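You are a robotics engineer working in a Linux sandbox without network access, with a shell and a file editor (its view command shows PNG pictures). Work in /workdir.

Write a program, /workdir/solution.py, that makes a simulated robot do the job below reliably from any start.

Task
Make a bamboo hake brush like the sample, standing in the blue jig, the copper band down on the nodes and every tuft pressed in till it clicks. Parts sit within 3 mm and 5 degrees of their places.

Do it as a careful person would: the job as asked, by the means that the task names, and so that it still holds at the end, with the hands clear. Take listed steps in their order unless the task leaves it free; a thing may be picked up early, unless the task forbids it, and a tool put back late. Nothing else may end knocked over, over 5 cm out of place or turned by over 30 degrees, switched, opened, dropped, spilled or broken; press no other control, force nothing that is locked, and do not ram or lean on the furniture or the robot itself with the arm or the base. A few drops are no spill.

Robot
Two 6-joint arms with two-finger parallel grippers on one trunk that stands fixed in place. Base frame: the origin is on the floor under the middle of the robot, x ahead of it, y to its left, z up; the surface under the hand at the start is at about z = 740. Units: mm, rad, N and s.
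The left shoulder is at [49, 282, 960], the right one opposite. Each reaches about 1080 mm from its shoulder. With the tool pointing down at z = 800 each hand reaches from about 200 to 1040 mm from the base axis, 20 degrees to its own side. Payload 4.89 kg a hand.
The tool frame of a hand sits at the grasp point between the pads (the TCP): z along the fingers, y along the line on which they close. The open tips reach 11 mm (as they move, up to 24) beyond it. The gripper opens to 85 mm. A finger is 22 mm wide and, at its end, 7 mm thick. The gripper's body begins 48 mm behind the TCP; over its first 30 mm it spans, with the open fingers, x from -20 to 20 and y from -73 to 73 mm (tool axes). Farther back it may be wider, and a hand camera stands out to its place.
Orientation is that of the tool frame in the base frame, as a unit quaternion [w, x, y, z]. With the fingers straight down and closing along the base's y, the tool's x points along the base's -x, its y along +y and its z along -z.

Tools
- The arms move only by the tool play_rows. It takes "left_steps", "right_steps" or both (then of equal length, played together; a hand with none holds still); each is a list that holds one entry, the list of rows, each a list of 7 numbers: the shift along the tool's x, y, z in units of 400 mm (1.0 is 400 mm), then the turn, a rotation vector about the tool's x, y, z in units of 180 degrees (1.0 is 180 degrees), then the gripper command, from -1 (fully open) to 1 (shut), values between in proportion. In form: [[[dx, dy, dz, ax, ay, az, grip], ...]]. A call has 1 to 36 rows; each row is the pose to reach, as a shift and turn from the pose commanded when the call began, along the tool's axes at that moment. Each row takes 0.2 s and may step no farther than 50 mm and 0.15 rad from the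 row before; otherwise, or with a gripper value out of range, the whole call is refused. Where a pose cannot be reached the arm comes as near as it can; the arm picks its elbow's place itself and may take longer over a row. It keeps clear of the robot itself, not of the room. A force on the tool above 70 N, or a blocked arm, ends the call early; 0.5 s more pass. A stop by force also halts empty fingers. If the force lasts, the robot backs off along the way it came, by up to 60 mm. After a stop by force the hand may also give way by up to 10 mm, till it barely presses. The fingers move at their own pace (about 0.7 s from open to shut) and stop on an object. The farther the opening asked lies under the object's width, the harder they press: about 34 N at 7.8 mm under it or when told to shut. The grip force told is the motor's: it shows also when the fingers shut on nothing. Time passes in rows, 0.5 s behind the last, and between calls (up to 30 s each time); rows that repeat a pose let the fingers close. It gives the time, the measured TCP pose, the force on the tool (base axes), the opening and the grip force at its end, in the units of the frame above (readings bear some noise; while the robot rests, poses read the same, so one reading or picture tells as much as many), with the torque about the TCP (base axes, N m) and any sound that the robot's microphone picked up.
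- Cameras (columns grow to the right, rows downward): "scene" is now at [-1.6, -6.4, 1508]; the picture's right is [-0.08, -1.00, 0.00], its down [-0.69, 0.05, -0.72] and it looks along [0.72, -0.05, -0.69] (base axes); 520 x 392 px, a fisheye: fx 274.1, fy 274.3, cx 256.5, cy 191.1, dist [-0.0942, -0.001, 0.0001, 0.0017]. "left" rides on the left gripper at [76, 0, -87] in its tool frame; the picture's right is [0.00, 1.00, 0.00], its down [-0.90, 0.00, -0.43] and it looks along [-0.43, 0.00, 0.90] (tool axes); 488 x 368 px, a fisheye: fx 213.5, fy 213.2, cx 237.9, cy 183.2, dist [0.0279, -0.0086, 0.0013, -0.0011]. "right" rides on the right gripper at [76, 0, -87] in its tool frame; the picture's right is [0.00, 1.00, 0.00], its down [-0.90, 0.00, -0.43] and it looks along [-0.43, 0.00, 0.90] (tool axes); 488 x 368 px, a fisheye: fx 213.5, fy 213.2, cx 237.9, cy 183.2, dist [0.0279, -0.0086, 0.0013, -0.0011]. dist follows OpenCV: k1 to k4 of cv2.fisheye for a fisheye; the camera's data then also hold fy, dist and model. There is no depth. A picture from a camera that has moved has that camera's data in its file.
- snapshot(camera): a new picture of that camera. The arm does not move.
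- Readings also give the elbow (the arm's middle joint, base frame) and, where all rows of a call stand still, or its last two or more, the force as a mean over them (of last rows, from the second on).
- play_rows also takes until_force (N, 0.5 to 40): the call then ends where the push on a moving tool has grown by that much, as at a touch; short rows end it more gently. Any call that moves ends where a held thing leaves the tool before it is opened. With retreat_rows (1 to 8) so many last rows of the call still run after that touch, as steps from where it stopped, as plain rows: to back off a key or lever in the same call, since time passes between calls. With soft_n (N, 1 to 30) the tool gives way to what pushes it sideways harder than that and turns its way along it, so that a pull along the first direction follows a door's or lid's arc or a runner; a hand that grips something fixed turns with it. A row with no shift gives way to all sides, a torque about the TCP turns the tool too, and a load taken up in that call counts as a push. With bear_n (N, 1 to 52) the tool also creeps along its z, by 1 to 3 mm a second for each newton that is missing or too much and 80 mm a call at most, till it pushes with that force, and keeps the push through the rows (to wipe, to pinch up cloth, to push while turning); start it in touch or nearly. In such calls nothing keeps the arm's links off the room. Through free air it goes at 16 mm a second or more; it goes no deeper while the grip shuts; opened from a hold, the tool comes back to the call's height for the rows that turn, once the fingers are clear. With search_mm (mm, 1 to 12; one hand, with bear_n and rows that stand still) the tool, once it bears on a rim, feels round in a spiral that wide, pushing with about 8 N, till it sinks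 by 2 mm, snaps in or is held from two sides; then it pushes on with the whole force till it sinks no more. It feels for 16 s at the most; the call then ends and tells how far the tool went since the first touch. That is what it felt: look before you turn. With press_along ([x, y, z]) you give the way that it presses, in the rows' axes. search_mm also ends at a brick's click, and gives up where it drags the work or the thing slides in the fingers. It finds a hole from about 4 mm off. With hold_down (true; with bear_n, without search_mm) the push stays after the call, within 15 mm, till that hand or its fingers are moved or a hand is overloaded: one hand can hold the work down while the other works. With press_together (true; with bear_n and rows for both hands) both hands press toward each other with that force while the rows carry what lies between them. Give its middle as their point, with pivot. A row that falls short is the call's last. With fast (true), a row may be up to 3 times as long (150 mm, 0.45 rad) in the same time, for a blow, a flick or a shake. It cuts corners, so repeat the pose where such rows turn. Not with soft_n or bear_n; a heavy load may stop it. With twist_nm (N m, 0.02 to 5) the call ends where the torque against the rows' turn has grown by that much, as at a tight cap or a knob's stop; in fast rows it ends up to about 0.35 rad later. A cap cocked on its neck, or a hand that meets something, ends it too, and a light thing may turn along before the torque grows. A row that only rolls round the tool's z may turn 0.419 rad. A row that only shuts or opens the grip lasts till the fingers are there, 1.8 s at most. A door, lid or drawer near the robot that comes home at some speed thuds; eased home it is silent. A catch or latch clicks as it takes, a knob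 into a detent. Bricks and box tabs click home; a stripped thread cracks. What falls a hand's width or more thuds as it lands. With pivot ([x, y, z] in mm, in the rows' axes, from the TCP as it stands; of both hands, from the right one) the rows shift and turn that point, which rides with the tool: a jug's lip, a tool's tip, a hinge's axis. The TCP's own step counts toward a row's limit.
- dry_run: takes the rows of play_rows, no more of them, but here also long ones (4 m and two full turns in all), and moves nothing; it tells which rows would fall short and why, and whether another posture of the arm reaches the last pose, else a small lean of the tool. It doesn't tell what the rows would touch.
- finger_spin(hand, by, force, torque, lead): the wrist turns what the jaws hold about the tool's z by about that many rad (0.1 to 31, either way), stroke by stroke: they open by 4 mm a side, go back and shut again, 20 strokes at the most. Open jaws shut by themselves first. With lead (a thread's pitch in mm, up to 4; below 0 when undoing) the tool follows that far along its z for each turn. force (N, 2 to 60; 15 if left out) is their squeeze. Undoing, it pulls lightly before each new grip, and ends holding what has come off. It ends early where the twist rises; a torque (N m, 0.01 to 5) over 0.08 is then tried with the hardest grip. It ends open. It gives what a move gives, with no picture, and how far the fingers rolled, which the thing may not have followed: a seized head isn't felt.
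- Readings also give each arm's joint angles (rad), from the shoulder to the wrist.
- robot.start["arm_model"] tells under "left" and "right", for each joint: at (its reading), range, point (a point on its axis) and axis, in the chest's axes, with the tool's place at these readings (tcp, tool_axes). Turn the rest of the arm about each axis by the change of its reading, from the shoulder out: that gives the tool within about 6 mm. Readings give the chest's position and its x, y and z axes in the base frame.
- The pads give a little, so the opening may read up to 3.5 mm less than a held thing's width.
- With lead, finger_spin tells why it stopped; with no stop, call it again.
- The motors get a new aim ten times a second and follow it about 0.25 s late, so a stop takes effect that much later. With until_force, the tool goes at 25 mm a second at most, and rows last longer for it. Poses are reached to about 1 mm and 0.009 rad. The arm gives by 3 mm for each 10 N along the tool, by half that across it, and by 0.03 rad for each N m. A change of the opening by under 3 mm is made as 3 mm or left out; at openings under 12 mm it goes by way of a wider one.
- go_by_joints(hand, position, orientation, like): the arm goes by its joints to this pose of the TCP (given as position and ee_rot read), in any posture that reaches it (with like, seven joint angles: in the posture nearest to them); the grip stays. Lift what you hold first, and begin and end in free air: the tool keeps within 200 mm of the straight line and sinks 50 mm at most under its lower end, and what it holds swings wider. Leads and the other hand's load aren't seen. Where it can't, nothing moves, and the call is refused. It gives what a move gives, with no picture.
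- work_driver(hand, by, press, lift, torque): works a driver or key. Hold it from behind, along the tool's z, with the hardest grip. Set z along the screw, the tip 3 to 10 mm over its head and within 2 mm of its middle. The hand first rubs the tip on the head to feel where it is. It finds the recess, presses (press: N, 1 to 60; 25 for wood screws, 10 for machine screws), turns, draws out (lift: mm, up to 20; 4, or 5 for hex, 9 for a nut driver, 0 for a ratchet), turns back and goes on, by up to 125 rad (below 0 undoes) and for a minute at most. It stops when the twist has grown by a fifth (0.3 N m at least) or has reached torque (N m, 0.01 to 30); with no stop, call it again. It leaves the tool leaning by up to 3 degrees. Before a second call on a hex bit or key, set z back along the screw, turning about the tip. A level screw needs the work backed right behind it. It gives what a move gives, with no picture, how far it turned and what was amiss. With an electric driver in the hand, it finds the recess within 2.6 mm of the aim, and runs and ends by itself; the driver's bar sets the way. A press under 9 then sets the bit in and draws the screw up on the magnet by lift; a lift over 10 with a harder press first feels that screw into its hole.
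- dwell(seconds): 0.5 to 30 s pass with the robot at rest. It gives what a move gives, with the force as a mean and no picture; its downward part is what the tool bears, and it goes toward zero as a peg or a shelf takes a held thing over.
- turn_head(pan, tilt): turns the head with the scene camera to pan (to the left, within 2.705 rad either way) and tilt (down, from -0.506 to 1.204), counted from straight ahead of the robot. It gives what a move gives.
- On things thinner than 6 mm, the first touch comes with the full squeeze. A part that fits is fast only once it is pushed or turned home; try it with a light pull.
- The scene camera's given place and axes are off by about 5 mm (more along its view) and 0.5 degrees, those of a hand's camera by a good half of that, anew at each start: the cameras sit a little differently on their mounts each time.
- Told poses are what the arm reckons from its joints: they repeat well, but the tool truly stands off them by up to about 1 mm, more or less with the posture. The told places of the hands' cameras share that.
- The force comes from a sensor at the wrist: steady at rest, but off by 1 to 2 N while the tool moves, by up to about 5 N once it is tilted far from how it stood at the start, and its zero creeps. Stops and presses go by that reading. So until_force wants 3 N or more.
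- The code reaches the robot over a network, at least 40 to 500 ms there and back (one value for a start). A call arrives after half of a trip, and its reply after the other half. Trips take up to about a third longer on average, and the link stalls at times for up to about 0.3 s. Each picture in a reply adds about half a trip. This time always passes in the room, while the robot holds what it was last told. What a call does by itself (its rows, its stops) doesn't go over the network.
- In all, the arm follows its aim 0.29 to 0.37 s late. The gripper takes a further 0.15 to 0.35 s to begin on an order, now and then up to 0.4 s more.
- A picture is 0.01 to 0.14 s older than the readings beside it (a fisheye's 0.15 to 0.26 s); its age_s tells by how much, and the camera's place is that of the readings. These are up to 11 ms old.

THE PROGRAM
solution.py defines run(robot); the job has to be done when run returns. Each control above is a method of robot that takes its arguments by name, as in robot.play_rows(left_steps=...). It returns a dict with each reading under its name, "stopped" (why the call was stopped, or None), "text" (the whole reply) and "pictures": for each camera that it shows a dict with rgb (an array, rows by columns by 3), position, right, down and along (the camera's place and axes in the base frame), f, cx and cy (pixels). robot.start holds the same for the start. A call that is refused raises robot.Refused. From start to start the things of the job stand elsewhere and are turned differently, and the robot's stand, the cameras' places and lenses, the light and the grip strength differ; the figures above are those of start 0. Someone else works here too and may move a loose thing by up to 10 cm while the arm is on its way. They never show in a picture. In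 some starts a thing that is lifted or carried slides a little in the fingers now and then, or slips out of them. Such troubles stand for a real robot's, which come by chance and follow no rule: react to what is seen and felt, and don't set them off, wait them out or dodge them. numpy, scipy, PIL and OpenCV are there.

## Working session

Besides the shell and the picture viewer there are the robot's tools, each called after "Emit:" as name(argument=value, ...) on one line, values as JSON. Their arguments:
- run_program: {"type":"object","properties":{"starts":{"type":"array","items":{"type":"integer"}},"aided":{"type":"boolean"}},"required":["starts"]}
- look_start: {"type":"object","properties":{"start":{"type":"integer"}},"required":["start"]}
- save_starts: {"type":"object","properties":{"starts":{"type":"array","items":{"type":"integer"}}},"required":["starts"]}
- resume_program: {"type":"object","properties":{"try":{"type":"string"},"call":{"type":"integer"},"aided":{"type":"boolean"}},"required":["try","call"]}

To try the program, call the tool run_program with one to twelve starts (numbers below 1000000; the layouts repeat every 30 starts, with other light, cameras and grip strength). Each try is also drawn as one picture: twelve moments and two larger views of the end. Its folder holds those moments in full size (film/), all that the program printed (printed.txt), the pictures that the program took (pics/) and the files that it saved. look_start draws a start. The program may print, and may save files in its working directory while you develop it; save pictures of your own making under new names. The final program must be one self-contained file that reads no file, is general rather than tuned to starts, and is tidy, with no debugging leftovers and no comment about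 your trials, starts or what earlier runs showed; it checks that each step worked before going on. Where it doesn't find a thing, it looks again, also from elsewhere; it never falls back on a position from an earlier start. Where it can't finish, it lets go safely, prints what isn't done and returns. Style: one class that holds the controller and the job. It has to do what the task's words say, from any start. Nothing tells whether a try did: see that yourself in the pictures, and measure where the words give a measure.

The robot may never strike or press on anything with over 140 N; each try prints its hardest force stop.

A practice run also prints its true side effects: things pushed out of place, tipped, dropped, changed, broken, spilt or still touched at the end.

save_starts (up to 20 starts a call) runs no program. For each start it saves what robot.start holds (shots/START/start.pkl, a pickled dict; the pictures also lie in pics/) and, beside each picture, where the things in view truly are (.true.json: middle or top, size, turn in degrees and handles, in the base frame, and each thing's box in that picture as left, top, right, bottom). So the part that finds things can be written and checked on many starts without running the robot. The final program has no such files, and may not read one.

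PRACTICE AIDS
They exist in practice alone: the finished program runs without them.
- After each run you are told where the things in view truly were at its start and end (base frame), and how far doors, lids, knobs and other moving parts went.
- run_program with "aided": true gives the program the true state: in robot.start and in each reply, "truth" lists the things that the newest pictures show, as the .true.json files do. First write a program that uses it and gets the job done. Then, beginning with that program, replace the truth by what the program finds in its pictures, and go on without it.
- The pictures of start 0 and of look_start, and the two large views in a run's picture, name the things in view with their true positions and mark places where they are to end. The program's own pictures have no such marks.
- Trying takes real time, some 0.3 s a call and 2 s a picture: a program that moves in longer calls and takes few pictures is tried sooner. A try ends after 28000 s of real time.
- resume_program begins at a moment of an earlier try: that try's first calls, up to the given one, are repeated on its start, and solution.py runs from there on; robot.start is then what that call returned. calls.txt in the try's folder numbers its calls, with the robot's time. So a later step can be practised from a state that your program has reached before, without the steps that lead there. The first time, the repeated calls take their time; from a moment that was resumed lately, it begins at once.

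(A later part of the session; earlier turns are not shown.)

View /workdir/runs/013_start0/film.png

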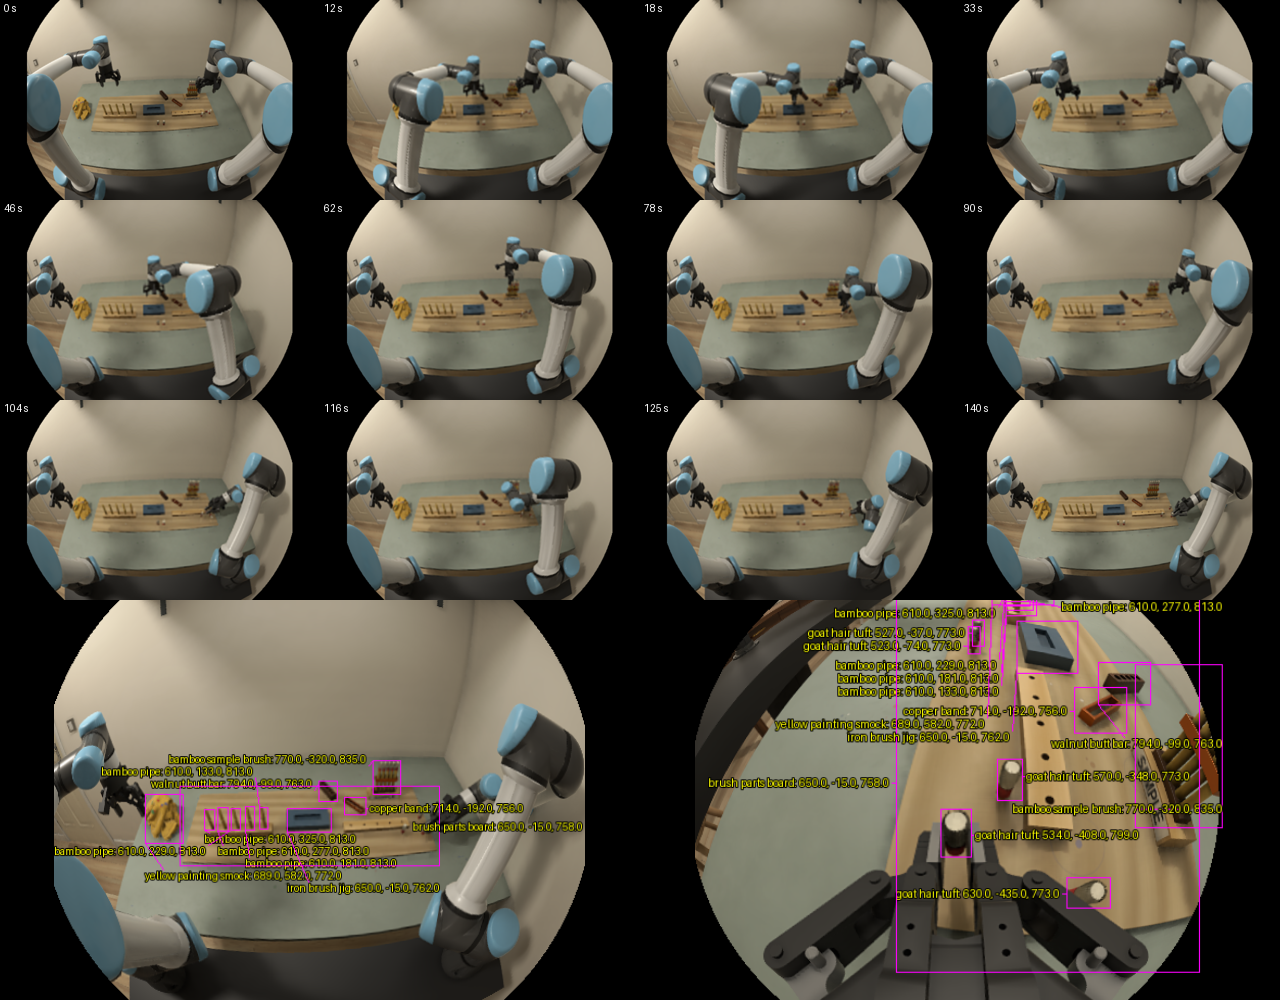

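```bash
cd /workdir; ls; wc -l src/*.py dev/*.py; cat src/a_head.py src/b_model.py
```

```text
__pycache__
dev
mk.sh
pics
rel.py
runs
shots
solution.py
src
start0
summ.py
v
   200 src/a_head.py
   110 src/b_model.py
   132 src/c_motion.py
   376 src/d_vision.py
   134 src/e_plan.py
   377 src/f_job.py
    76 dev/base.py
    62 dev/cal1.py
    31 dev/cam.py
    14 dev/chk.py
    24 dev/col.py
    13 dev/col2.py
  1329 dev/core.py
    25 dev/e1.py
    23 dev/e2.py
    40 dev/e3.py
    37 dev/e4.py
    14 dev/e5.py
    64 dev/e6.py
     6 dev/ed.py
    16 dev/fitcol.py
    15 dev/lay.py
    14 dev/m1.py
     5 dev/m2.py
    16 dev/mont.py
    65 dev/off.py
     6 dev/t1.py
    12 dev/t10.py
    14 dev/t11.py
    11 dev/t12.py
    14 dev/t13.py
    14 dev/t14.py
     8 dev/t15.py
    12 dev/t2.py
    32 dev/t3.py
    30 dev/t4.py
    15 dev/t5.py
     5 dev/t6.py
     7 dev/t7.py
     9 dev/t8.py
     4 dev/t9.py
    87 dev/wrap.py
  3498 total
"""Makes a bamboo hake brush in the jig: butt bar, five pipes, copper band, five tufts.

Lengths are in mm. Poses are 4 x 4 matrices in the board's frame: its origin lies on the parts
board under the middle of the jig, y runs along the jig's pocket and z points up. Things are
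modelled as boxes and rods; the same models serve to find them in the hand cameras' pictures
and to keep the hands clear of them.
"""
import re
from collections import namedtuple
from itertools import chain, islice, product
from types import SimpleNamespace

import cv2
import numpy as np
from numpy.linalg import inv, norm
from scipy.ndimage import map_coordinates
from scipy.spatial.transform import Rotation

DEG = np.pi / 180
UP = np.array([0.0, 0.0, 1.0])

Solid = namedtuple('Solid', 'round face pose half')
Part = namedtuple('Part', 'count half solids width depth')
Joint = namedtuple('Joint', 'entry leeway play hover aside tries')
Transfer = namedtuple('Transfer', 'hand grasp opening goal final')


def frame(shift=(0, 0, 0), turn=(0, 0, 0)):
    pose = np.eye(4)
    pose[:3, :3] = cv2.Rodrigues(np.array(turn, float))[0]
    pose[:3, 3] = shift
    return pose


def turn_of(pose):
    return Rotation.from_matrix(pose[:3, :3]).as_rotvec()


def apply(pose, points):
    return points @ pose[:3, :3].T + pose[:3, 3]


def nudged(pose, shift=(0, 0, 0), turn=(0, 0, 0)):
    """The pose shifted, and turned about its own origin, along the outer axes."""
    result = frame(turn=turn) @ pose
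    result[:3, 3] = pose[:3, 3] + shift
    return result


def placed(pose, position):
    return nudged(pose, position - pose[:3, 3])


def distance(one, other):
    return norm(one[:3, 3] - other[:3, 3])


def wrapped(angle):
    return (angle + np.pi) % (2 * np.pi) - np.pi


def turn_between(one, other):
    """The least rotation vector that takes one direction to the other."""
    axis = np.cross(one, other)
    return axis / max(norm(axis), 1e-9) * np.arctan2(norm(axis), np.dot(one, other))


def downward(heading, pitch=0.0):
    """The tool pointing down, turned about the vertical and leant about its closing line."""
    return frame(turn=heading * UP) @ frame(turn=(0, np.pi + pitch, 0))


def heading_of(tool):
    return np.arctan2(-tool[0, 1], tool[1, 1])


def box(face, centre, half):
    return Solid(False, face, frame(centre), np.array(half, float))


def rod(face, radius, low, high, y=0):
    half = np.array([radius, radius, (high - low) / 2])
    return Solid(True, face, frame((0, y, (low + high) / 2)), half)


def moved(solids, pose):
    return [solid._replace(pose=pose @ solid.pose) for solid in solids]


def thing_at(kind, pose):
    return SimpleNamespace(kind=kind, pose=pose)


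SIDES = {'left': 1, 'right': -1}
SEARCH_CENTRE = (680, 0, 749)
PARKING = (430, 470, 1060)
CAMERA = np.array([76.0, 0.0, -87.0])
TIP, SHUT_TIP = 24.5, 24.2
# How wide a gap the open fingers leave on each side of a part, and how clear they keep of others.
FITS = ((8, 4), (5, 2.5), (3.5, 1))
# Where to try a part in its seat, in steps of its play along and across the fingers' pads.
PROBES = ((0, 0), (1, 0), (-1, 0), (0, 1), (0, -1), (0, 0), (2, 0), (-2, 0), (1, 1), (-1, -1),
          (0, 0), (1, -1), (-1, 1), (3, 0), (-3, 0))
CORNERS = np.array(list(product((-1, 1), repeat=3)))

# For each part: how many, half its size, its solids, its width in the fingers and how deep it is
# gripped.
ROW = 16.6 * np.arange(-2, 3)
NODE = 11.0
PARTS = {
    'bar': Part(1, np.array([12, 46, 14]),
                [box('walnut', (0, 0, 0), (12, 46, 14))]
                + [rod('hole', 7, 13, 14.05, y) for y in ROW],
                24.0, 12),
    'pipe': Part(5, np.array([6.5, 6.5, 60]),
                 [rod('bamboo', 6.5, -60, 60), rod('bamboo', 7.8, NODE - 1, NODE + 1),
                  rod('hole', 4.5, 50, 60.05)],
                 12.8, 30),
    'band': Part(1, np.array([11.5, 45, 7.5]),
                 [box('copper', (x, 0, 0), (2.25, 45, 7.5)) for x in (-9.25, 9.25)]
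                 + [box('copper', (0, y, 0), (11.5, 2.25, 7.5)) for y in (-42.75, 42.75)],
                 22.8, 13),
    'tuft': Part(5, np.array([6.8, 6.8, 24.5]),
                 [rod('peg', 3.3, -24.5, -15.5), rod('red', 6, -15.5, -1.5),
                  rod('hair', 6.2, -1.5, 4.5), rod('hair', 7.2, 4.5, 21.5),
                  rod('hair', 6, 21.5, 24.4), rod('tip', 6, 24.4, 24.5)],
                 13.5, 24),
    'jig': Part(0, np.array([40, 75, 13]), [box('iron', (0, 0, 0), (40, 75, 13))], 0, 0),
}
# For each joint: how far the part goes in, how near to home it must be felt to stop, its play,
# how high over and how far beside the mouth it waits, and how often it is tried after one look.
JOINTS = {'bar': Joint(12, 3, 0.9, 12, 0, 1), 'pipe': Joint(24, 8, 1.4, 14, 14, 5),
          'band': Joint(49, 5, 1.8, 14, 0, 1), 'tuft': Joint(9, 5.5, 1.5, 22, 5, 5)}
JIG = frame((0, 0, 13))
SEATS = ([('bar', frame((0, 0, 28)))] + [('pipe', frame((0, y, 78))) for y in ROW]
         + [('band', frame((0, 0, 96.5)))] + [('tuft', frame((0, -y, 153.5))) for y in ROW])
SEAT_HEADINGS = {'bar': (-90, 90), 'pipe': (-90,), 'band': (-90, 90), 'tuft': (90,)}
BRUSH = [solid for kind, pose in SEATS for solid in moved(PARTS[kind].solids, pose)]

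# The parts board with its two racks and the sample's stand.
BOARD = [box('table', (0, 0, -19), (900, 1200, 10)), box('wood', (0, 0, -4.5), (170, 450, 4.5)),
         box('wood', (-40, 244, 14), (20, 121, 14)), box('wood', (-40, -244, 8), (20, 121, 8)),
         box('wood', (120, -305, 13), (25, 65, 13))]
STRAYS = box('wood', (0, 0, 0), (900, 1200, 45))
SAMPLE = moved(BRUSH, frame((120, -305, -10)))
# How a part can rest: its turn from upright in degrees, over how many degrees of heading it
# looks different, and the heights of the surfaces on which it may rest like that.
LOW, ANY = (-9, 0), (-9, 0, 16, 26, 28)
SUPPORT_FACES = ('table', 'wood', 'iron')
STANCES = {
    'bar': [((0, 0, 0), 180, ANY), ((90, 0, 0), 360, LOW), ((0, 90, 0), 360, ANY), ((0, 180, 0), 180, ANY)],
    'pipe': [((0, 0, 0), 1, LOW), ((90, 0, 0), 180, ANY)],
    'band': [((0, 0, 0), 180, ANY), ((90, 0, 0), 180, LOW), ((0, 90, 0), 180, ANY)],
    'tuft': [((0, 0, 0), 1, ANY), ((90, 0, 0), 360, ANY), ((0, 180, 0), 1, LOW)],
    'jig': [((0, 0, 0), 180, (0,))],
}
RACK_SLOTS = ([('pipe', frame((-40, 148 + 48 * k, 64))) for k in range(5)]
              + [('tuft', frame((-40, -148 - 48 * k, 31.5))) for k in range(5)])

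# Clusters of colour in log(R/G), log(G/B) and log brightness, less those of the board's wood:
# the mean, the spreads and the three correlations.
COLOURS = [
    ('wood', (0.00, 0.00, -0.02), (0.025, 0.044, 0.190), (0.39, -0.35, -0.22)),
    ('table', (-0.19, -0.20, 0.01), (0.021, 0.033, 0.158), (0.03, -0.06, -0.18)),
    ('iron', (-0.29, -0.39, -0.56), (0.040, 0.049, 0.270), (0.58, -0.12, -0.25)),
    ('walnut', (0.20, 0.19, -1.30), (0.051, 0.113, 0.244), (0.65, -0.57, -0.68)),
    ('walnut', (0.12, -0.02, -0.78), (0.061, 0.071, 0.200), (0.56, -0.23, -0.57)),
    ('copper', (0.61, 0.93, -1.01), (0.083, 0.262, 0.310), (0.88, -0.73, -0.69)),
    ('copper', (0.43, 0.39, -0.63), (0.072, 0.121, 0.249), (0.82, -0.35, -0.51)),
    ('bamboo', (0.09, 0.46, -0.60), (0.038, 0.113, 0.243), (0.66, -0.60, -0.61)),
    ('red', (0.82, -0.07, -0.80), (0.104, 0.082, 0.224), (-0.23, -0.20, -0.50)),
    ('hair', (-0.07, -0.11, -0.14), (0.037, 0.058, 0.307), (0.61, -0.64, -0.72)),
    ('hand', (-0.07, -0.10, -1.57), (0.039, 0.067, 0.315), (0.45, -0.19, -0.31)),
]
COLOUR_OF = {**{cluster[0]: cluster[0] for cluster in COLOURS}, 'tip': 'hair'}
# The share of a part's pixels that must have its colours; blur takes much of a tuft's pale hair.
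LEAST_SHARE = {'bar': 0.5, 'pipe': 0.55, 'band': 0.5, 'tuft': 0.4, 'jig': 0.6}
KEY_COLOURS = {'bar': 'walnut', 'pipe': 'bamboo', 'band': 'copper', 'tuft': 'red', 'jig': 'iron'}


class BrushMaker:
    """The controller and the job. A step that goes wrong raises RuntimeError."""

    def __init__(self, robot):
        self.robot = robot
        self.reading = robot.start
        self.hand = 'left'
        self.board = {hand: frame(SEARCH_CENTRE) for hand in SIDES}
        self.mount = {hand: np.eye(4) for hand in SIDES}
        self.aims = {hand: self.told(hand) for hand in SIDES}
        self.openings = {hand: 85.0 for hand in SIDES}
        self.wood = {}
        self.skins = {}
        self.unexplored = [box('wood', (0, 0, 0), (900, 1200, 180))]
        self.jig = thing_at('jig', JIG)
        self.built = []
        self.loose = []
        self.held = None
        self.clicks = 0

    # ---- What stands where ----

    @staticmethod
    def solids_of(things):
        return [s for thing in things for s in moved(PARTS[thing.kind].solids, thing.pose)]

    def fixtures(self, without=None):
        things = [thing for thing in [self.jig, *self.built] if thing is not without]
        return BOARD + SAMPLE + self.solids_of(things)

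    def others(self, thing=None):
        return self.solids_of([other for other in self.loose if other is not thing])

    @staticmethod
    def gripper(opening):
        """The hand's solids in the tool frame; the first four are the fingers."""
        tip = np.interp(opening, (24, 45, 60, 85), (TIP, 22, 19.2, 11.2))
        links = ((11, 7.5, tip - 8, tip), (11, 13, tip - 30, tip - 8),
                 (14, 22, tip - 44, tip - 30), (20, 34, -55, tip - 42))
        solids = [box('hand', (0, side * (opening + thick) / 2, (back + front) / 2),
                      (wide, thick / 2, (front - back) / 2))
                  for wide, thick, back, front in links for side in (-1, 1)]
        return solids + [box('hand', (0, 0, -63), (20, 73, 15)),
                         box('hand', (0, 0, -91), (32, 73, 13)),
                         box('hand', (69, 0, -103), (31, 20, 21)),
                         box('hand', (-44, 0, -102), (14, 21, 19)),
                         rod('hand', 45, -290, -101)]

    @staticmethod
    def skin(solids, spacing):
        """Points all over the surface of the solids."""
        clouds = []
        for solid in solids:
            ticks = [np.linspace(-1, 1, int(2 * half / spacing) + 2) for half in solid.half]
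            grid = np.stack(np.meshgrid(*ticks), -1).reshape(-1, 3)
            grid = grid[abs(grid).max(1) == 1]
            if solid.round:
                grid[:, :2] /= np.maximum(norm(grid[:, :2], axis=1), 1)[:, None]
            clouds.append(apply(solid.pose, grid * solid.half))
        return np.vstack(clouds)

    @staticmethod
    def height_map(solids, margin):
        """The solids, widened by the margin, seen from above at 1 mm a cell."""
        ring = np.array([(np.cos(a), np.sin(a), z)
                         for a in np.arange(16) * np.pi / 8 for z in (-1, 1)])
        shapes = []
        for solid in solids:
            points = apply(solid.pose, (ring if solid.round else CORNERS) * solid.half)
            outline = (points[:, None, :2] + margin * ring[::2, :2]).reshape(-1, 2) + (500, 800)
            shapes.append((points[:, 2].max(), cv2.convexHull(np.int32(np.round(outline)))))
        heights = np.full((1601, 1001), -9, np.float32)
        for top, outline in sorted(shapes, key=lambda shape: shape[0]):
            cv2.fillConvexPoly(heights, outline, float(top))
        return heights

    @staticmethod
    def height_at(heights, points):
        cells = np.clip(np.round(points[..., :2] + (500, 800)), 0, (1000, 1600)).astype(int)
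        return heights[cells[..., 1], cells[..., 0]]

    def clearance(self, heights, points):
        return (points[:, 2] - self.height_at(heights, points)).min()

    def posture(self, hand, tool):
        """Whether the arm reaches the pose, the way it then points, and points on its wrist."""
        board = self.board[hand]
        pose = board @ tool
        side = SIDES[hand]
        shoulder = np.array(self.reading['chest position']) + (60, 420 * side, 0)
        wrist = pose[:3, 3] - 242 * pose[:3, 2]
        x, y, _ = wrist - shoulder
        pan = np.arctan2(y, x) + side * np.arcsin(134 / max(np.hypot(x, y), 135))
        ahead = np.array([np.cos(pan), np.sin(pan), 0])
        across = np.cross(UP, ahead)
        link = np.cross(pose[:3, 2], across)
        joint = wrist - 100 * link / max(norm(link), 1e-6)
        reach = np.hypot((joint - shoulder) @ ahead, joint[2] - shoulder[2])
        fits = (250 < reach < 795 and norm(link) > 0.45
                and abs(wrapped(heading_of(pose) - pan)) < 145 * DEG)
        spine = np.vstack([np.linspace(wrist, joint, 3),
                           np.linspace(joint, joint + 170 * side * across, 5)])
        points = (spine[:, None] + 50 * CORNERS[::2]).reshape(-1, 3)
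        return fits, pan - turn_of(board)[2], apply(inv(board), points)

    @staticmethod
    def levelled(kind, pose):
        """The nearest pose in which the part would rest on a flat surface."""
        if kind in ('pipe', 'tuft'):
            axis = pose[:3, 2]
            if abs(axis[2]) < 0.7:
                flat = np.cross(UP, axis)
                pose = nudged(pose, turn=np.arctan2(flat @ pose[:3, 1], flat @ pose[:3, 0]) * axis)
        index = abs(pose[2, :3]).argmax()
        return nudged(pose, turn=turn_between(pose[:3, index] * np.sign(pose[2, index]), UP))

    @staticmethod
    def half_height(kind, pose):
        return abs(pose[2, :3]) @ PARTS[kind].half

    @staticmethod
    def flips_needed(kind, pose):
        """Quarter turns about the closing line that the part needs to be upright."""
        upward = abs(pose[2, 2]) if kind == 'band' else pose[2, 2]
        if upward > 0.7:
            return 0
        if kind in ('pipe', 'tuft'):
            return 1 if upward > -0.7 else 2
        return 1 if abs(pose[2, 1]) > 0.7 else 2
```

```bash
cd /workdir; cat src/c_motion.py src/d_vision.py
```

```text
    # ---- Moving ----

    def told(self, hand):
        w, x, y, z = self.reading[hand + '_ee_rot']
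        return frame(self.reading[hand + '_position'], Rotation.from_quat([x, y, z, w]).as_rotvec())

    def tool(self):
        return inv(self.board[self.hand]) @ self.told(self.hand)

    def aim(self):
        return inv(self.board[self.hand]) @ self.aims[self.hand]

    def width(self):
        return self.reading[self.hand + '_grip_width']

    def force(self):
        return self.board[self.hand][:3, :3].T @ self.reading[self.hand + '_ft_force']

    def between(self, start, end, step):
        """Poses from start to end, turning the way that the wrist's range allows."""
        pans = [self.posture(self.hand, pose)[1] for pose in (start, end)]
        first, last = (pan + wrapped(heading_of(pose) - pan) for pose, pan in zip((start, end), pans))
        lean = turn_of(end @ inv(frame(turn=(last - first) * UP) @ start))
        shift = end[:3, 3] - start[:3, 3]
        count = int(max(norm(shift) / step, np.hypot(last - first, norm(lean)) / 0.13)) + 1
        return [nudged(nudged(start, part * shift, part * (last - first) * UP),
                       turn=frame(turn=(part - 1) * (last - first) * UP)[:3, :3] @ (part * lean))
                for part in np.arange(1, count + 1) / count]

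    def path(self, *legs):
        """Rows' poses along legs, each a pose and the step in mm with which to get there."""
        poses = [self.aim()]
        for pose, step in legs:
            poses += self.between(poses[-1], pose, step)
        return poses[1:]

    def play(self, poses, openings=None, touch=None):
        """Moves the hand through the poses; tells whether a touch of so many N ended the move."""
        hand = self.hand
        todo = list(zip(poses, openings or [self.openings[hand]] * len(poses)))
        while todo:
            back, rows = inv(self.aim()), [[0.0] * 7]
            for pose, opening in todo[:36]:
                turn = turn_of(back @ pose) / np.pi
                if len(rows) > 1 and norm(turn - rows[-1][3:6]) > 0.146 / np.pi:
                    break
                rows.append([*(back @ pose)[:3, 3] / 400, *turn, 1 - 2 * opening / 85])
            played, todo = todo[:len(rows) - 1], todo[len(rows) - 1:]
            options = {'until_force': touch} if touch else {}
            self.reading = self.robot.play_rows(
                **{hand + '_steps': [np.array(rows[1:]).tolist()]}, **options)
            self.clicks += len(re.findall(r'heard:.*(?:snap|click)', self.reading['text']))
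            self.openings[hand] = played[-1][1]
            arrived = self.follow([pose for pose, _ in played], touch)
            if self.held and self.width() < self.held.width - 4:
                self.held = None
                raise RuntimeError('the part slipped out of the fingers')
            if self.reading['stopped'] and touch:
                return True
            if self.reading['stopped'] or not arrived:
                raise RuntimeError(f"the {hand} arm fell short ({self.reading['stopped']})")
        return False

    def follow(self, poses, pushing):
        """Keeps track of the pose that the arm is told to hold; tells whether it has got there.

        The tool scatters round that pose from move to move, so one reading counts only in part.
        """
        tool, aim = self.tool(), poses[-1]
        if self.reading['stopped']:
            aim = min(poses, key=lambda pose: distance(pose, tool))
            aim = placed(aim, (*aim[:2, 3], tool[2, 3]))
        gap = (tool - aim)[:3, 3]
        if pushing:
            gap[2] = 0
        astray = norm(turn_of(tool @ inv(aim))) > 1.5 * DEG
        aim = tool if astray else nudged(aim, gap if norm(gap) > 2 else 0.35 * gap)
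        self.aims[self.hand] = self.board[self.hand] @ aim
        return not astray and norm(gap) < 6

    def set_opening(self, opening):
        self.play([self.aim()] * 2, [opening] * 2)

    def travel(self, goal, opening=None):
        """Goes to the pose through free air, over whatever stands in the way."""
        start, before = self.aim(), self.openings[self.hand]
        opening = before if opening is None else opening
        solids = self.gripper(self.width() if self.held else max(before, opening))
        if self.held:
            solids += moved(PARTS[self.held.kind].solids, self.held.pose)
        points = self.skin(solids, 12)
        unknown = self.unexplored or [STRAYS] * int(norm((goal - start)[:2, 3]) > 60)
        heights = self.height_map(self.fixtures() + self.others() + unknown, 9)
        line = [start] + self.between(start, goal, 12)
        gaps = [self.clearance(heights, np.vstack([apply(pose, points),
                                                   self.posture(self.hand, pose)[2]])) - 10
                for pose in line]
        lift, rest = [], self.between(start, goal, 45)
        if min(gaps) < 0:
            level = max(pose[2, 3] - gap for pose, gap in zip(line, gaps))
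            rise = max(level - start[2, 3], 0)
            over_start = nudged(start, rise * UP)
            over_goal = nudged(goal, max(level - goal[2, 3], 0) * UP)
            if rise:
                lift = self.path((nudged(start, min(rise, 26) * UP), 14), (over_start, 45))
            rest = self.between(over_start, over_goal, 45) + self.between(over_goal, goal, 35)
            rest = lift[-1:] + rest
        rest += [goal] * 2
        self.play(lift + rest, [before] * len(lift) + [opening] * len(rest))

    def park(self):
        x, y, z = PARKING
        goal = placed(downward(0), (x, y * SIDES[self.hand], z))
        if distance(self.aims[self.hand], goal) > 10:
            self.travel(inv(self.board[self.hand]) @ goal)

    def use(self, hand):
        """Makes this hand the working one, with the other out of its way."""
        if hand != self.hand:
            self.park()
            self.hand = hand

    def hands_for(self, position):
        y = apply(self.board[self.hand], position)[1]
        return sorted(SIDES, key=lambda hand: -SIDES[hand] * y - 110 * (hand == self.hand))

    @staticmethod
    def camera_over(point, heading, share=1.0):
        """The tool pose that puts the camera at the point, or only part of the way towards it."""
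        tool = downward(heading)
        return placed(tool, np.array(point) - tool[:3, :3] @ (CAMERA * (share, 1, 1)))

    # ---- Seeing ----

    def look(self):
        """A picture from the working hand, with each pixel's chance of having each colour."""
        hand = self.hand
        shot = self.robot.snapshot(camera=hand)['pictures'][hand]
        axes = np.column_stack([shot['right'], shot['down'], shot['along']])
        image = cv2.GaussianBlur(shot['rgb'].astype(np.float32), (0, 0), 0.7)
        logs = np.log(image + 2)
        tone = np.dstack([-np.diff(logs), np.log(image.mean(-1) + 2)])
        wood = tone[(abs(tone - (0.21, 0.37, 5.0)) < (0.11, 0.11, 0.7)).all(-1)]
        if len(wood) > 4000 or hand not in self.wood:
            self.wood[hand] = np.median(wood, 0) if len(wood) else np.array([0.2, 0.35, 5.0])
        tone = np.float32(tone - self.wood[hand])
        odds = {}
        for name, mean, spread, (ab, ac, bc) in COLOURS:
            shape = np.linalg.cholesky(np.outer(spread, spread) * [[1, ab, ac], [ab, 1, bc], [ac, bc, 1]])
            off = np.square((tone - np.float32(mean)) @ np.float32(inv(shape).T)).sum(-1)
            odds[name] = odds.get(name, 0) + (1 + off / 6) ** -4.5 / float(np.diag(shape).prod())
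        total = sum(odds.values())
        return SimpleNamespace(
            hand=hand, lens=shot, image=image, light=tone[..., 2],
            chance={name: value / total for name, value in odds.items()},
            told=frame(shot['position'], Rotation.from_matrix(axes).as_rotvec()),
            gripper=moved(self.gripper(self.width()), self.told(hand)))

    def eye(self, view):
        return inv(self.board[view.hand]) @ view.told @ self.mount[view.hand]

    def fingers_in(self, view):
        return moved(view.gripper[:10], inv(self.board[view.hand]))

    @staticmethod
    def bend(lens, angle):
        return angle * np.polyval([*lens['dist'][::-1], 1], angle ** 2)

    def project(self, view, eye, points):
        lens = view.lens
        local = (points - eye[:3, 3]) @ eye[:3, :3]
        off = np.maximum(norm(local[..., :2], axis=-1, keepdims=True), 1e-9)
        bent = self.bend(lens, np.minimum(np.arctan2(off, local[..., 2:]), 1.5))
        return local[..., :2] / off * bent * (lens['f'], lens['fy']) + (lens['cx'], lens['cy'])

    def rays(self, view, eye, pixels):
        lens = view.lens
        flat = (pixels - (lens['cx'], lens['cy'])) / (lens['f'], lens['fy'])
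        bent = np.maximum(norm(flat, axis=-1, keepdims=True), 1e-9)
        table = np.linspace(0, 1.5, 300)
        angle = np.interp(bent, self.bend(lens, table), table)
        return np.concatenate([flat / bent * np.sin(angle), np.cos(angle)], -1) @ eye[:3, :3].T

    @staticmethod
    def in_picture(view, pixels):
        """Whether the pixels lie in the lens's circle and above the gripper's body."""
        height, width = view.light.shape
        inside = norm(pixels - (width / 2, height / 2), axis=-1) < 0.467 * width
        return inside & (pixels[..., 1] > 3) & (pixels[..., 1] < 0.79 * height)

    @staticmethod
    def trace(solids, origins, rays):
        """For each ray, the distance to the first solid that it meets and that solid's index."""
        depth, index = np.full(len(rays), np.inf), np.full(len(rays), -1)
        for number, solid in enumerate(solids):
            axes = solid.pose[:3, :3].T
            start = axes @ np.atleast_2d(origins - solid.pose[:3, 3]).T
            way = axes @ rays.T + 1e-12
            middle, spread = -start / way, solid.half[:, None] / abs(way)
            if solid.round:
                square = way[0] ** 2 + way[1] ** 2
                middle[:2] = -(start[0] * way[0] + start[1] * way[1]) / square
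                gap = middle[0] ** 2 - (start[0] ** 2 + start[1] ** 2 - solid.half[0] ** 2) / square
                spread[:2] = np.sign(gap) * np.sqrt(abs(gap))
            enter, leave = (middle - spread).max(0), (middle + spread).min(0)
            hit = (enter < leave) & (enter > 0) & (enter < depth)
            depth[hit], index[hit] = enter[hit], number
        return depth, index

    @staticmethod
    def towards(solids, origin, rays):
        """Those of the solids that may lie in the bundle of rays."""
        middle = rays.mean(0) / norm(rays.mean(0))
        cone = np.arccos(np.clip((rays @ middle).min(), -1, 1))
        offsets = np.array([solid.pose[:3, 3] for solid in solids]).reshape(-1, 3) - origin
        sizes = np.array([norm(solid.half) for solid in solids])
        ranges = norm(offsets, axis=1)
        angles = np.arccos(np.clip(offsets @ middle / ranges, -1, 1))
        near = (ranges < sizes) | (angles < cone + np.arcsin(np.minimum(sizes / ranges, 1)))
        return [solid for solid, keep in zip(solids, near) if keep]

    def judge(self, kind, poses, views, around, taken=(), faces=COLOUR_OF):
        """A function that tells how well a pose near these explains the pictures.

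        It gives the score, the share of the part's pixels that have the right colour, and their
        number. Only the given faces count, and no pixels that are hidden by the solids around
        or show the taken ones.
        """
        part = PARTS[kind]
        corners = np.vstack([apply(pose, CORNERS * (part.half + 7)) for pose in poses])
        bundles = []
        for view in views:
            eye = self.eye(view)
            outline = self.project(view, eye, corners)
            low = np.maximum(outline.min(0), 0).astype(int)
            high = np.minimum(outline.max(0), view.light.shape[::-1]).astype(int)
            if (high <= low).any():
                continue
            stride = int(np.sqrt(np.prod(high - low) / 2500)) + 1
            pixels = np.mgrid[low[0]:high[0]:stride, low[1]:high[1]:stride].reshape(2, -1).T
            pixels = pixels[self.in_picture(view, pixels)]
            if not len(pixels):
                continue
            rays, origin = self.rays(view, eye, pixels), eye[:3, 3]
            limit = self.trace(self.towards(around + self.fingers_in(view), origin, rays),
                               origin, rays)[0] + 1
            if taken:
                limit[self.trace(self.towards(taken, origin, rays), origin, rays)[1] >= 0] = 0
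            at = pixels[:, 1], pixels[:, 0]
            chances = [view.chance[COLOUR_OF[s.face]][at] if s.face in COLOUR_OF
                       else np.full(len(rays), 0.5) for s in part.solids]
            bundles.append(np.column_stack([np.tile(origin, (len(rays), 1)), rays, limit,
                                            np.full(len(rays), stride ** 2), view.light[at], *chances]))
        data = np.vstack(bundles or [np.zeros((0, 9 + len(part.solids)))])
        origins, rays, (limit, area, light), chances = data[:, :3], data[:, 3:6], data[:, 6:9].T, data[:, 9:]
        holes = np.array([solid.face == 'hole' for solid in part.solids])
        plain = np.array([solid.face in faces for solid in part.solids])

        def verdict(pose):
            depth, index = self.trace(moved(part.solids, pose), origins, rays)
            seen = np.flatnonzero(depth < limit)
            body, hollow = seen[plain[index[seen]]], seen[holes[index[seen]]]
            if not len(body):
                return 0.0, 0.0, 0.0
            size = area[body].sum()
            share = chances[body, index[body]] @ area[body] / size
            score = 2 * (share - 0.8 * LEAST_SHARE[kind]) * size
            if len(hollow):
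                darker = light[body].mean() - light[hollow].mean()
                score += area[hollow].sum() * np.clip(2 * darker, -1, 1.5)
            return score, share, size
        return verdict

    @staticmethod
    def freedoms(kind, pose, tumbled=False):
        """Ways in which a resting part can be off, each about 1 mm at the part's ends."""
        part = PARTS[kind]
        ways = np.diag([1, 1, 1, *[1 / part.half.max()] * 3])
        if tumbled:
            return ways
        standing_rod = part.solids[0].round and abs(pose[2, 2]) > 0.7
        return ways[[0, 1] if standing_rod else [0, 1, 5]]

    @staticmethod
    def align(verdict, pose, ways, steps=(4, 2, 1, 0.5)):
        """Slides the pose along the ways as long as that explains the pictures better."""
        best = verdict(pose)[0]
        for step in steps:
            for _ in range(6):
                before = best
                for way in step * np.vstack([ways, -ways]):
                    trial = nudged(pose, way[:3], way[3:])
                    score = verdict(trial)[0]
                    if score > best:
                        pose, best = trial, score
                if best == before:
                    break
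        return pose

    @staticmethod
    def contours(solid, origin):
        """Points and directions along the solid's edges and, for a rod, its outline."""
        half, lines = solid.half, []
        if solid.round:
            angles = np.arange(40) * np.pi / 20
            circle = np.column_stack([np.cos(angles), np.sin(angles), 0 * angles])
            lines += [(circle * half + z * UP, np.cross(UP, circle)) for z in (-half[2], half[2])]
            x, y, _ = apply(inv(solid.pose), origin)
            spread = np.arccos(min(half[0] / max(np.hypot(x, y), 1e-6), 1))
            sides = np.arctan2(y, x) + np.array([-spread, spread])
            rails = [(2, half * (np.cos(a), np.sin(a), 0)) for a in sides] if spread else []
        else:
            rails = [(axis, half * corner * (np.arange(3) != axis))
                     for axis in range(3) for corner in CORNERS if corner[axis] > 0]
        for axis, middle in rails:
            along = np.outer(np.arange(1.5 - half[axis], half[axis] - 1, 1.5), np.eye(3)[axis])
            lines.append((middle + along, np.tile(np.eye(3)[axis], (len(along), 1))))
        points, directions = map(np.vstack, zip(*lines))
        return apply(solid.pose, points), directions @ solid.pose[:3, :3].T

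    def match_edges(self, view, kind, pose, around):
        """Finds the part's edges in the picture near where the pose puts them.

        Gives the edge points in the part's frame, the pixels where they are seen, the
        directions across the edges, and weights.
        """
        eye = self.eye(view)
        origin = eye[:3, 3]
        own = moved(PARTS[kind].solids, pose)
        points, directions = map(np.vstack, zip(*(self.contours(solid, origin) for solid in own)))
        pixels = self.project(view, eye, points)
        along = self.project(view, eye, points + 0.1 * directions) - pixels
        normals = along[:, ::-1] * (1, -1) / np.maximum(norm(along, axis=1), 1e-9)[:, None]
        keep = self.in_picture(view, pixels) & (norm(along, axis=1) > 0.02)

        sides = np.array([0, -1.6, -0.5, 0.5, 1.6])[:, None, None]
        rays = self.rays(view, eye, pixels + sides * normals).reshape(-1, 3)
        scene = [solid._replace(half=solid.half - 0.02) for solid in own]
        scene += self.towards(around + self.fingers_in(view), origin, rays)
        depth, index = (result.reshape(5, -1) for result in self.trace(scene, origin, rays))
        names = sorted({solid.face for solid in scene} | {'hand'})
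        faces = np.array([names.index(solid.face) for solid in scene] + [-1])[index[1:]]
        reach = norm(points - origin, axis=1)
        keep &= (depth[0] > reach - 0.5) & (faces != names.index('hand')).all(0)
        keep &= (faces[0] == faces[1]) & (faces[1] != faces[2]) & (faces[2] == faces[3])
        keep &= ~((index[2:4] >= len(own)) & (depth[2:4] < reach + 3)).any(0)
        normals[faces[1] > faces[2]] *= -1
        points, pixels, normals = points[keep], pixels[keep], normals[keep]
        pairs = np.sort(faces[1:3, keep], 0).T @ (100, 1)

        offsets = np.arange(-2.5, 2.6, 0.25)
        samples = pixels[:, None] + offsets[:, None] * normals[:, None]
        profiles = np.stack([map_coordinates(view.image[..., channel], samples.T[::-1], order=3,
                                             prefilter=False, mode='nearest').T
                             for channel in range(3)], -1)
        slopes, weights = np.zeros(profiles.shape[:2]), np.zeros(len(points))
        for pair in np.unique(pairs):
            group = pairs == pair
            contrast = (profiles[group, 15] - profiles[group, 5]).mean(0)
            slopes[group] = np.gradient(profiles[group] @ contrast / (norm(contrast) + 1e-6), 0.25, axis=1)
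            weights[group] = 1 / max(group.sum(), 25)
        peak = slopes[:, 1:-1].argmax(1) + 1
        left, top, right = (slopes[np.arange(len(peak)), peak + k] for k in (-1, 0, 1))
        found = offsets[peak] + 0.125 * (right - left) / np.maximum(2 * top - left - right, 1e-6)
        good = (top >= np.maximum(left, right)) & (top > 1.5)
        weights *= top ** 2 / (top ** 2 + 36)
        return (apply(inv(pose), points[good]), (pixels + found[:, None] * normals)[good],
                normals[good], weights[good])

    def solve(self, model, matches, spreads, noise):
        """The parameters, expected within their spreads, that lay the edges where they are seen.

        For each view's matches, the model turns the parameters into the poses of eye and part.
        The noise is the error, in pixels, that the points of one edge have in common.
        """
        def errors(values):
            gaps = []
            for view, (points, pixels, normals, _) in matches:
                eye, pose = model(view, values)
                gaps.append(((self.project(view, eye, apply(pose, points)) - pixels) * normals).sum(1))
            return np.concatenate(gaps)

        weights = np.concatenate([match[3] for _, match in matches]) / noise ** 2
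        prior = np.diag(1 / np.square(spreads))
        values = np.zeros(len(spreads))
        for scale in (4, 1.5, 0.7, 0.4, 0.4):
            gaps = errors(values)
            slopes = np.array([errors(values + 0.01 * unit) - gaps for unit in np.eye(len(values))]) / 0.01
            weighted = slopes * weights / (1 + (gaps / scale) ** 2)
            values = values - np.linalg.solve(weighted @ slopes.T + prior,
                                              weighted @ gaps + prior @ values)
        return values

    def sharpen(self, kind, expected, pose, views, around, ways, spreads):
        """Fits the part's edges, starting from the pose, within the spreads of the expected one."""
        def model(view, values):
            twist = values @ ways
            return self.eye(view), nudged(expected, twist[:3], twist[3:])

        for _ in range(2):
            matches = [(view, self.match_edges(view, kind, pose, around)) for view in views]
            pose = model(views[0], self.solve(model, matches, spreads, 0.3))[1]
        return pose

    def end_for_end(self, pose, view):
        """A pipe's pose, reversed if need be: its open end has a dark bore and the node near it."""
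        def light(points):
            pixels = self.project(view, self.eye(view), points)
            return map_coordinates(view.light, pixels.T[::-1], order=1, mode='nearest')

        middle, axis = pose[:3, 3], pose[:3, 2]
        if abs(axis[2]) > 0.7:
            ring = (middle + 60 * UP) + CORNERS[::2] * (3.9, 3.9, 0)
            bore = np.median(light(ring)) - light(middle[None] + 60 * UP)[0] > 0.22
            right = bore == (axis[2] > 0)
        else:
            lines = [light(middle + 6.5 * UP + np.outer(node + np.arange(-4, 4.1, 0.5), axis))
                     for node in (NODE, -NODE)]
            dips = [(line[0] + line[-1]) / 2 - line.min() for line in lines]
            right = dips[0] > dips[1]
        return pose if right else pose @ frame(turn=(np.pi, 0, 0))

    def measure(self, thing, views):
        """Updates the pose of a resting thing from close pictures, the first from above it."""
        kind, around = thing.kind, self.fixtures() + self.others(thing)
        ways = self.freedoms(kind, thing.pose)
        pose = self.align(self.judge(kind, [thing.pose], views, around), thing.pose, ways)
        score, share, _ = self.judge(kind, [pose], views[-1:], around)(pose)
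        if len(views) == 1:
            for rival in self.find(kind, views, self.guesses(kind, views, around), around):
                own, portion, _ = self.judge(kind, [rival.pose], views, around)(rival.pose)
                if share < LEAST_SHARE[kind] or (distance(rival.pose, pose) < 60 and own > 1.4 * score):
                    pose, score, share = rival.pose, own, portion
        if share < LEAST_SHARE[kind]:
            self.loose = [other for other in self.loose if other is not thing]
            raise RuntimeError(f'the {kind} is not where it was')
        if kind == 'pipe':
            pose = self.end_for_end(pose, views[0])
        ways = self.freedoms(kind, pose)
        thing.pose = self.sharpen(kind, pose, pose, views, around, ways, [2] * len(ways))

    def patches(self, kind, view, known):
        """Rays to the patches of the part's colour that the known solids do not account for."""
        eye = self.eye(view)
        mask = np.uint8(view.chance[KEY_COLOURS[kind]] > 0.5)
        if kind != 'tuft':
            mask = cv2.morphologyEx(mask, cv2.MORPH_OPEN, np.ones((2, 2)))
        pixels = np.argwhere(mask)[:, ::-1]
        known = [solid._replace(half=solid.half + 3) for solid in known + self.fingers_in(view)]
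        hidden = self.trace(known, eye[:3, 3], self.rays(view, eye, pixels))[1] >= 0
        mask[tuple(pixels[hidden | ~self.in_picture(view, pixels)].T[::-1])] = 0
        _, _, stats, centres = cv2.connectedComponentsWithStats(mask)
        areas, centres = stats[1:, cv2.CC_STAT_AREA], centres[1:]
        order = [k for k in np.argsort(-areas) if areas[k] >= (5 if kind == 'tuft' else 40)]
        rays = self.rays(view, eye, centres[order])
        return rays[rays[:, 2] < -0.35][:8]

    def guesses(self, kind, views, around):
        """Groups of poses at rest, each of which would show the part at a patch of its colour."""
        part = PARTS[kind]
        alike = [solid for solid in around if solid.face == KEY_COLOURS[kind]]
        key = next(s.pose[:3, 3] for s in part.solids if s.face == KEY_COLOURS[kind]) * UP
        heights = self.height_map([solid for solid in around if solid.face in SUPPORT_FACES], 0)
        groups = []
        for view in views:
            origin = self.eye(view)[:3, 3]
            for ray, (turn, span, supports) in product(self.patches(kind, view, alike), STANCES[kind]):
                stance = frame(turn=np.array(turn) * DEG)
                for support in supports:
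                    level = support + self.half_height(kind, stance) + apply(stance, key)[2]
                    point = origin + ray * (level - origin[2]) / ray[2]
                    borne = (abs(self.height_at(heights, point + 8 * CORNERS) - support) < 1).any()
                    if (borne or not around) and not any(
                            turn == other and norm(point - place) < 6 for other, place, _ in groups):
                        poses = [nudged(stance, turn=yaw * DEG * UP) for yaw in range(0, span, 15)]
                        groups.append((turn, point, [placed(p, point - apply(p, key)) for p in poses]))
        return [poses for _, _, poses in groups]

    def stands_out(self, kind, pose, views, around, taken):
        """Whether the colour ends on both sides of the part, as it does not on a large patch."""
        shifts = [(2 * PARTS[kind].half[0] + 8) * np.array([np.cos(a), np.sin(a), 0])
                  for a in np.arange(4) * np.pi / 4]
        pairs = [[nudged(pose, shift), nudged(pose, -shift)] for shift in shifts]
        verdict = self.judge(kind, sum(pairs, []), views, around, taken)
        return any(max(verdict(other)[1] for other in pair) < 0.7 * LEAST_SHARE[kind]
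                   for pair in pairs)

    def find(self, kind, views, groups, around):
        """The parts of this kind that the pictures show near the groups of poses, best first."""
        alike = [solid for solid in around if solid.face == KEY_COLOURS[kind]]
        offers = []
        for poses in groups:
            verdict = self.judge(kind, poses, views, around, alike)
            pose = max(poses, key=lambda option: verdict(option)[0])
            if verdict(pose)[1] > 0.45 * LEAST_SHARE[kind]:
                verdict = self.judge(kind, [pose], views, around, alike)
                pose = self.align(verdict, pose, self.freedoms(kind, pose), (4, 2, 1))
                offers.append((verdict(pose)[0], pose))
        found = []
        for score, pose in sorted(offers, key=lambda offer: -offer[0]):
            if score > 0 and all(distance(pose, other.pose) > 11 for other in found):
                taken = alike + self.solids_of(found)
                own, share, size = self.judge(kind, [pose], views, around, taken)(pose)
                if (own > 0.4 * score and share > LEAST_SHARE[kind] and size > 80
                        and self.stands_out(kind, pose, views, around, taken)):
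                    found.append(thing_at(kind, pose))
        return found
```

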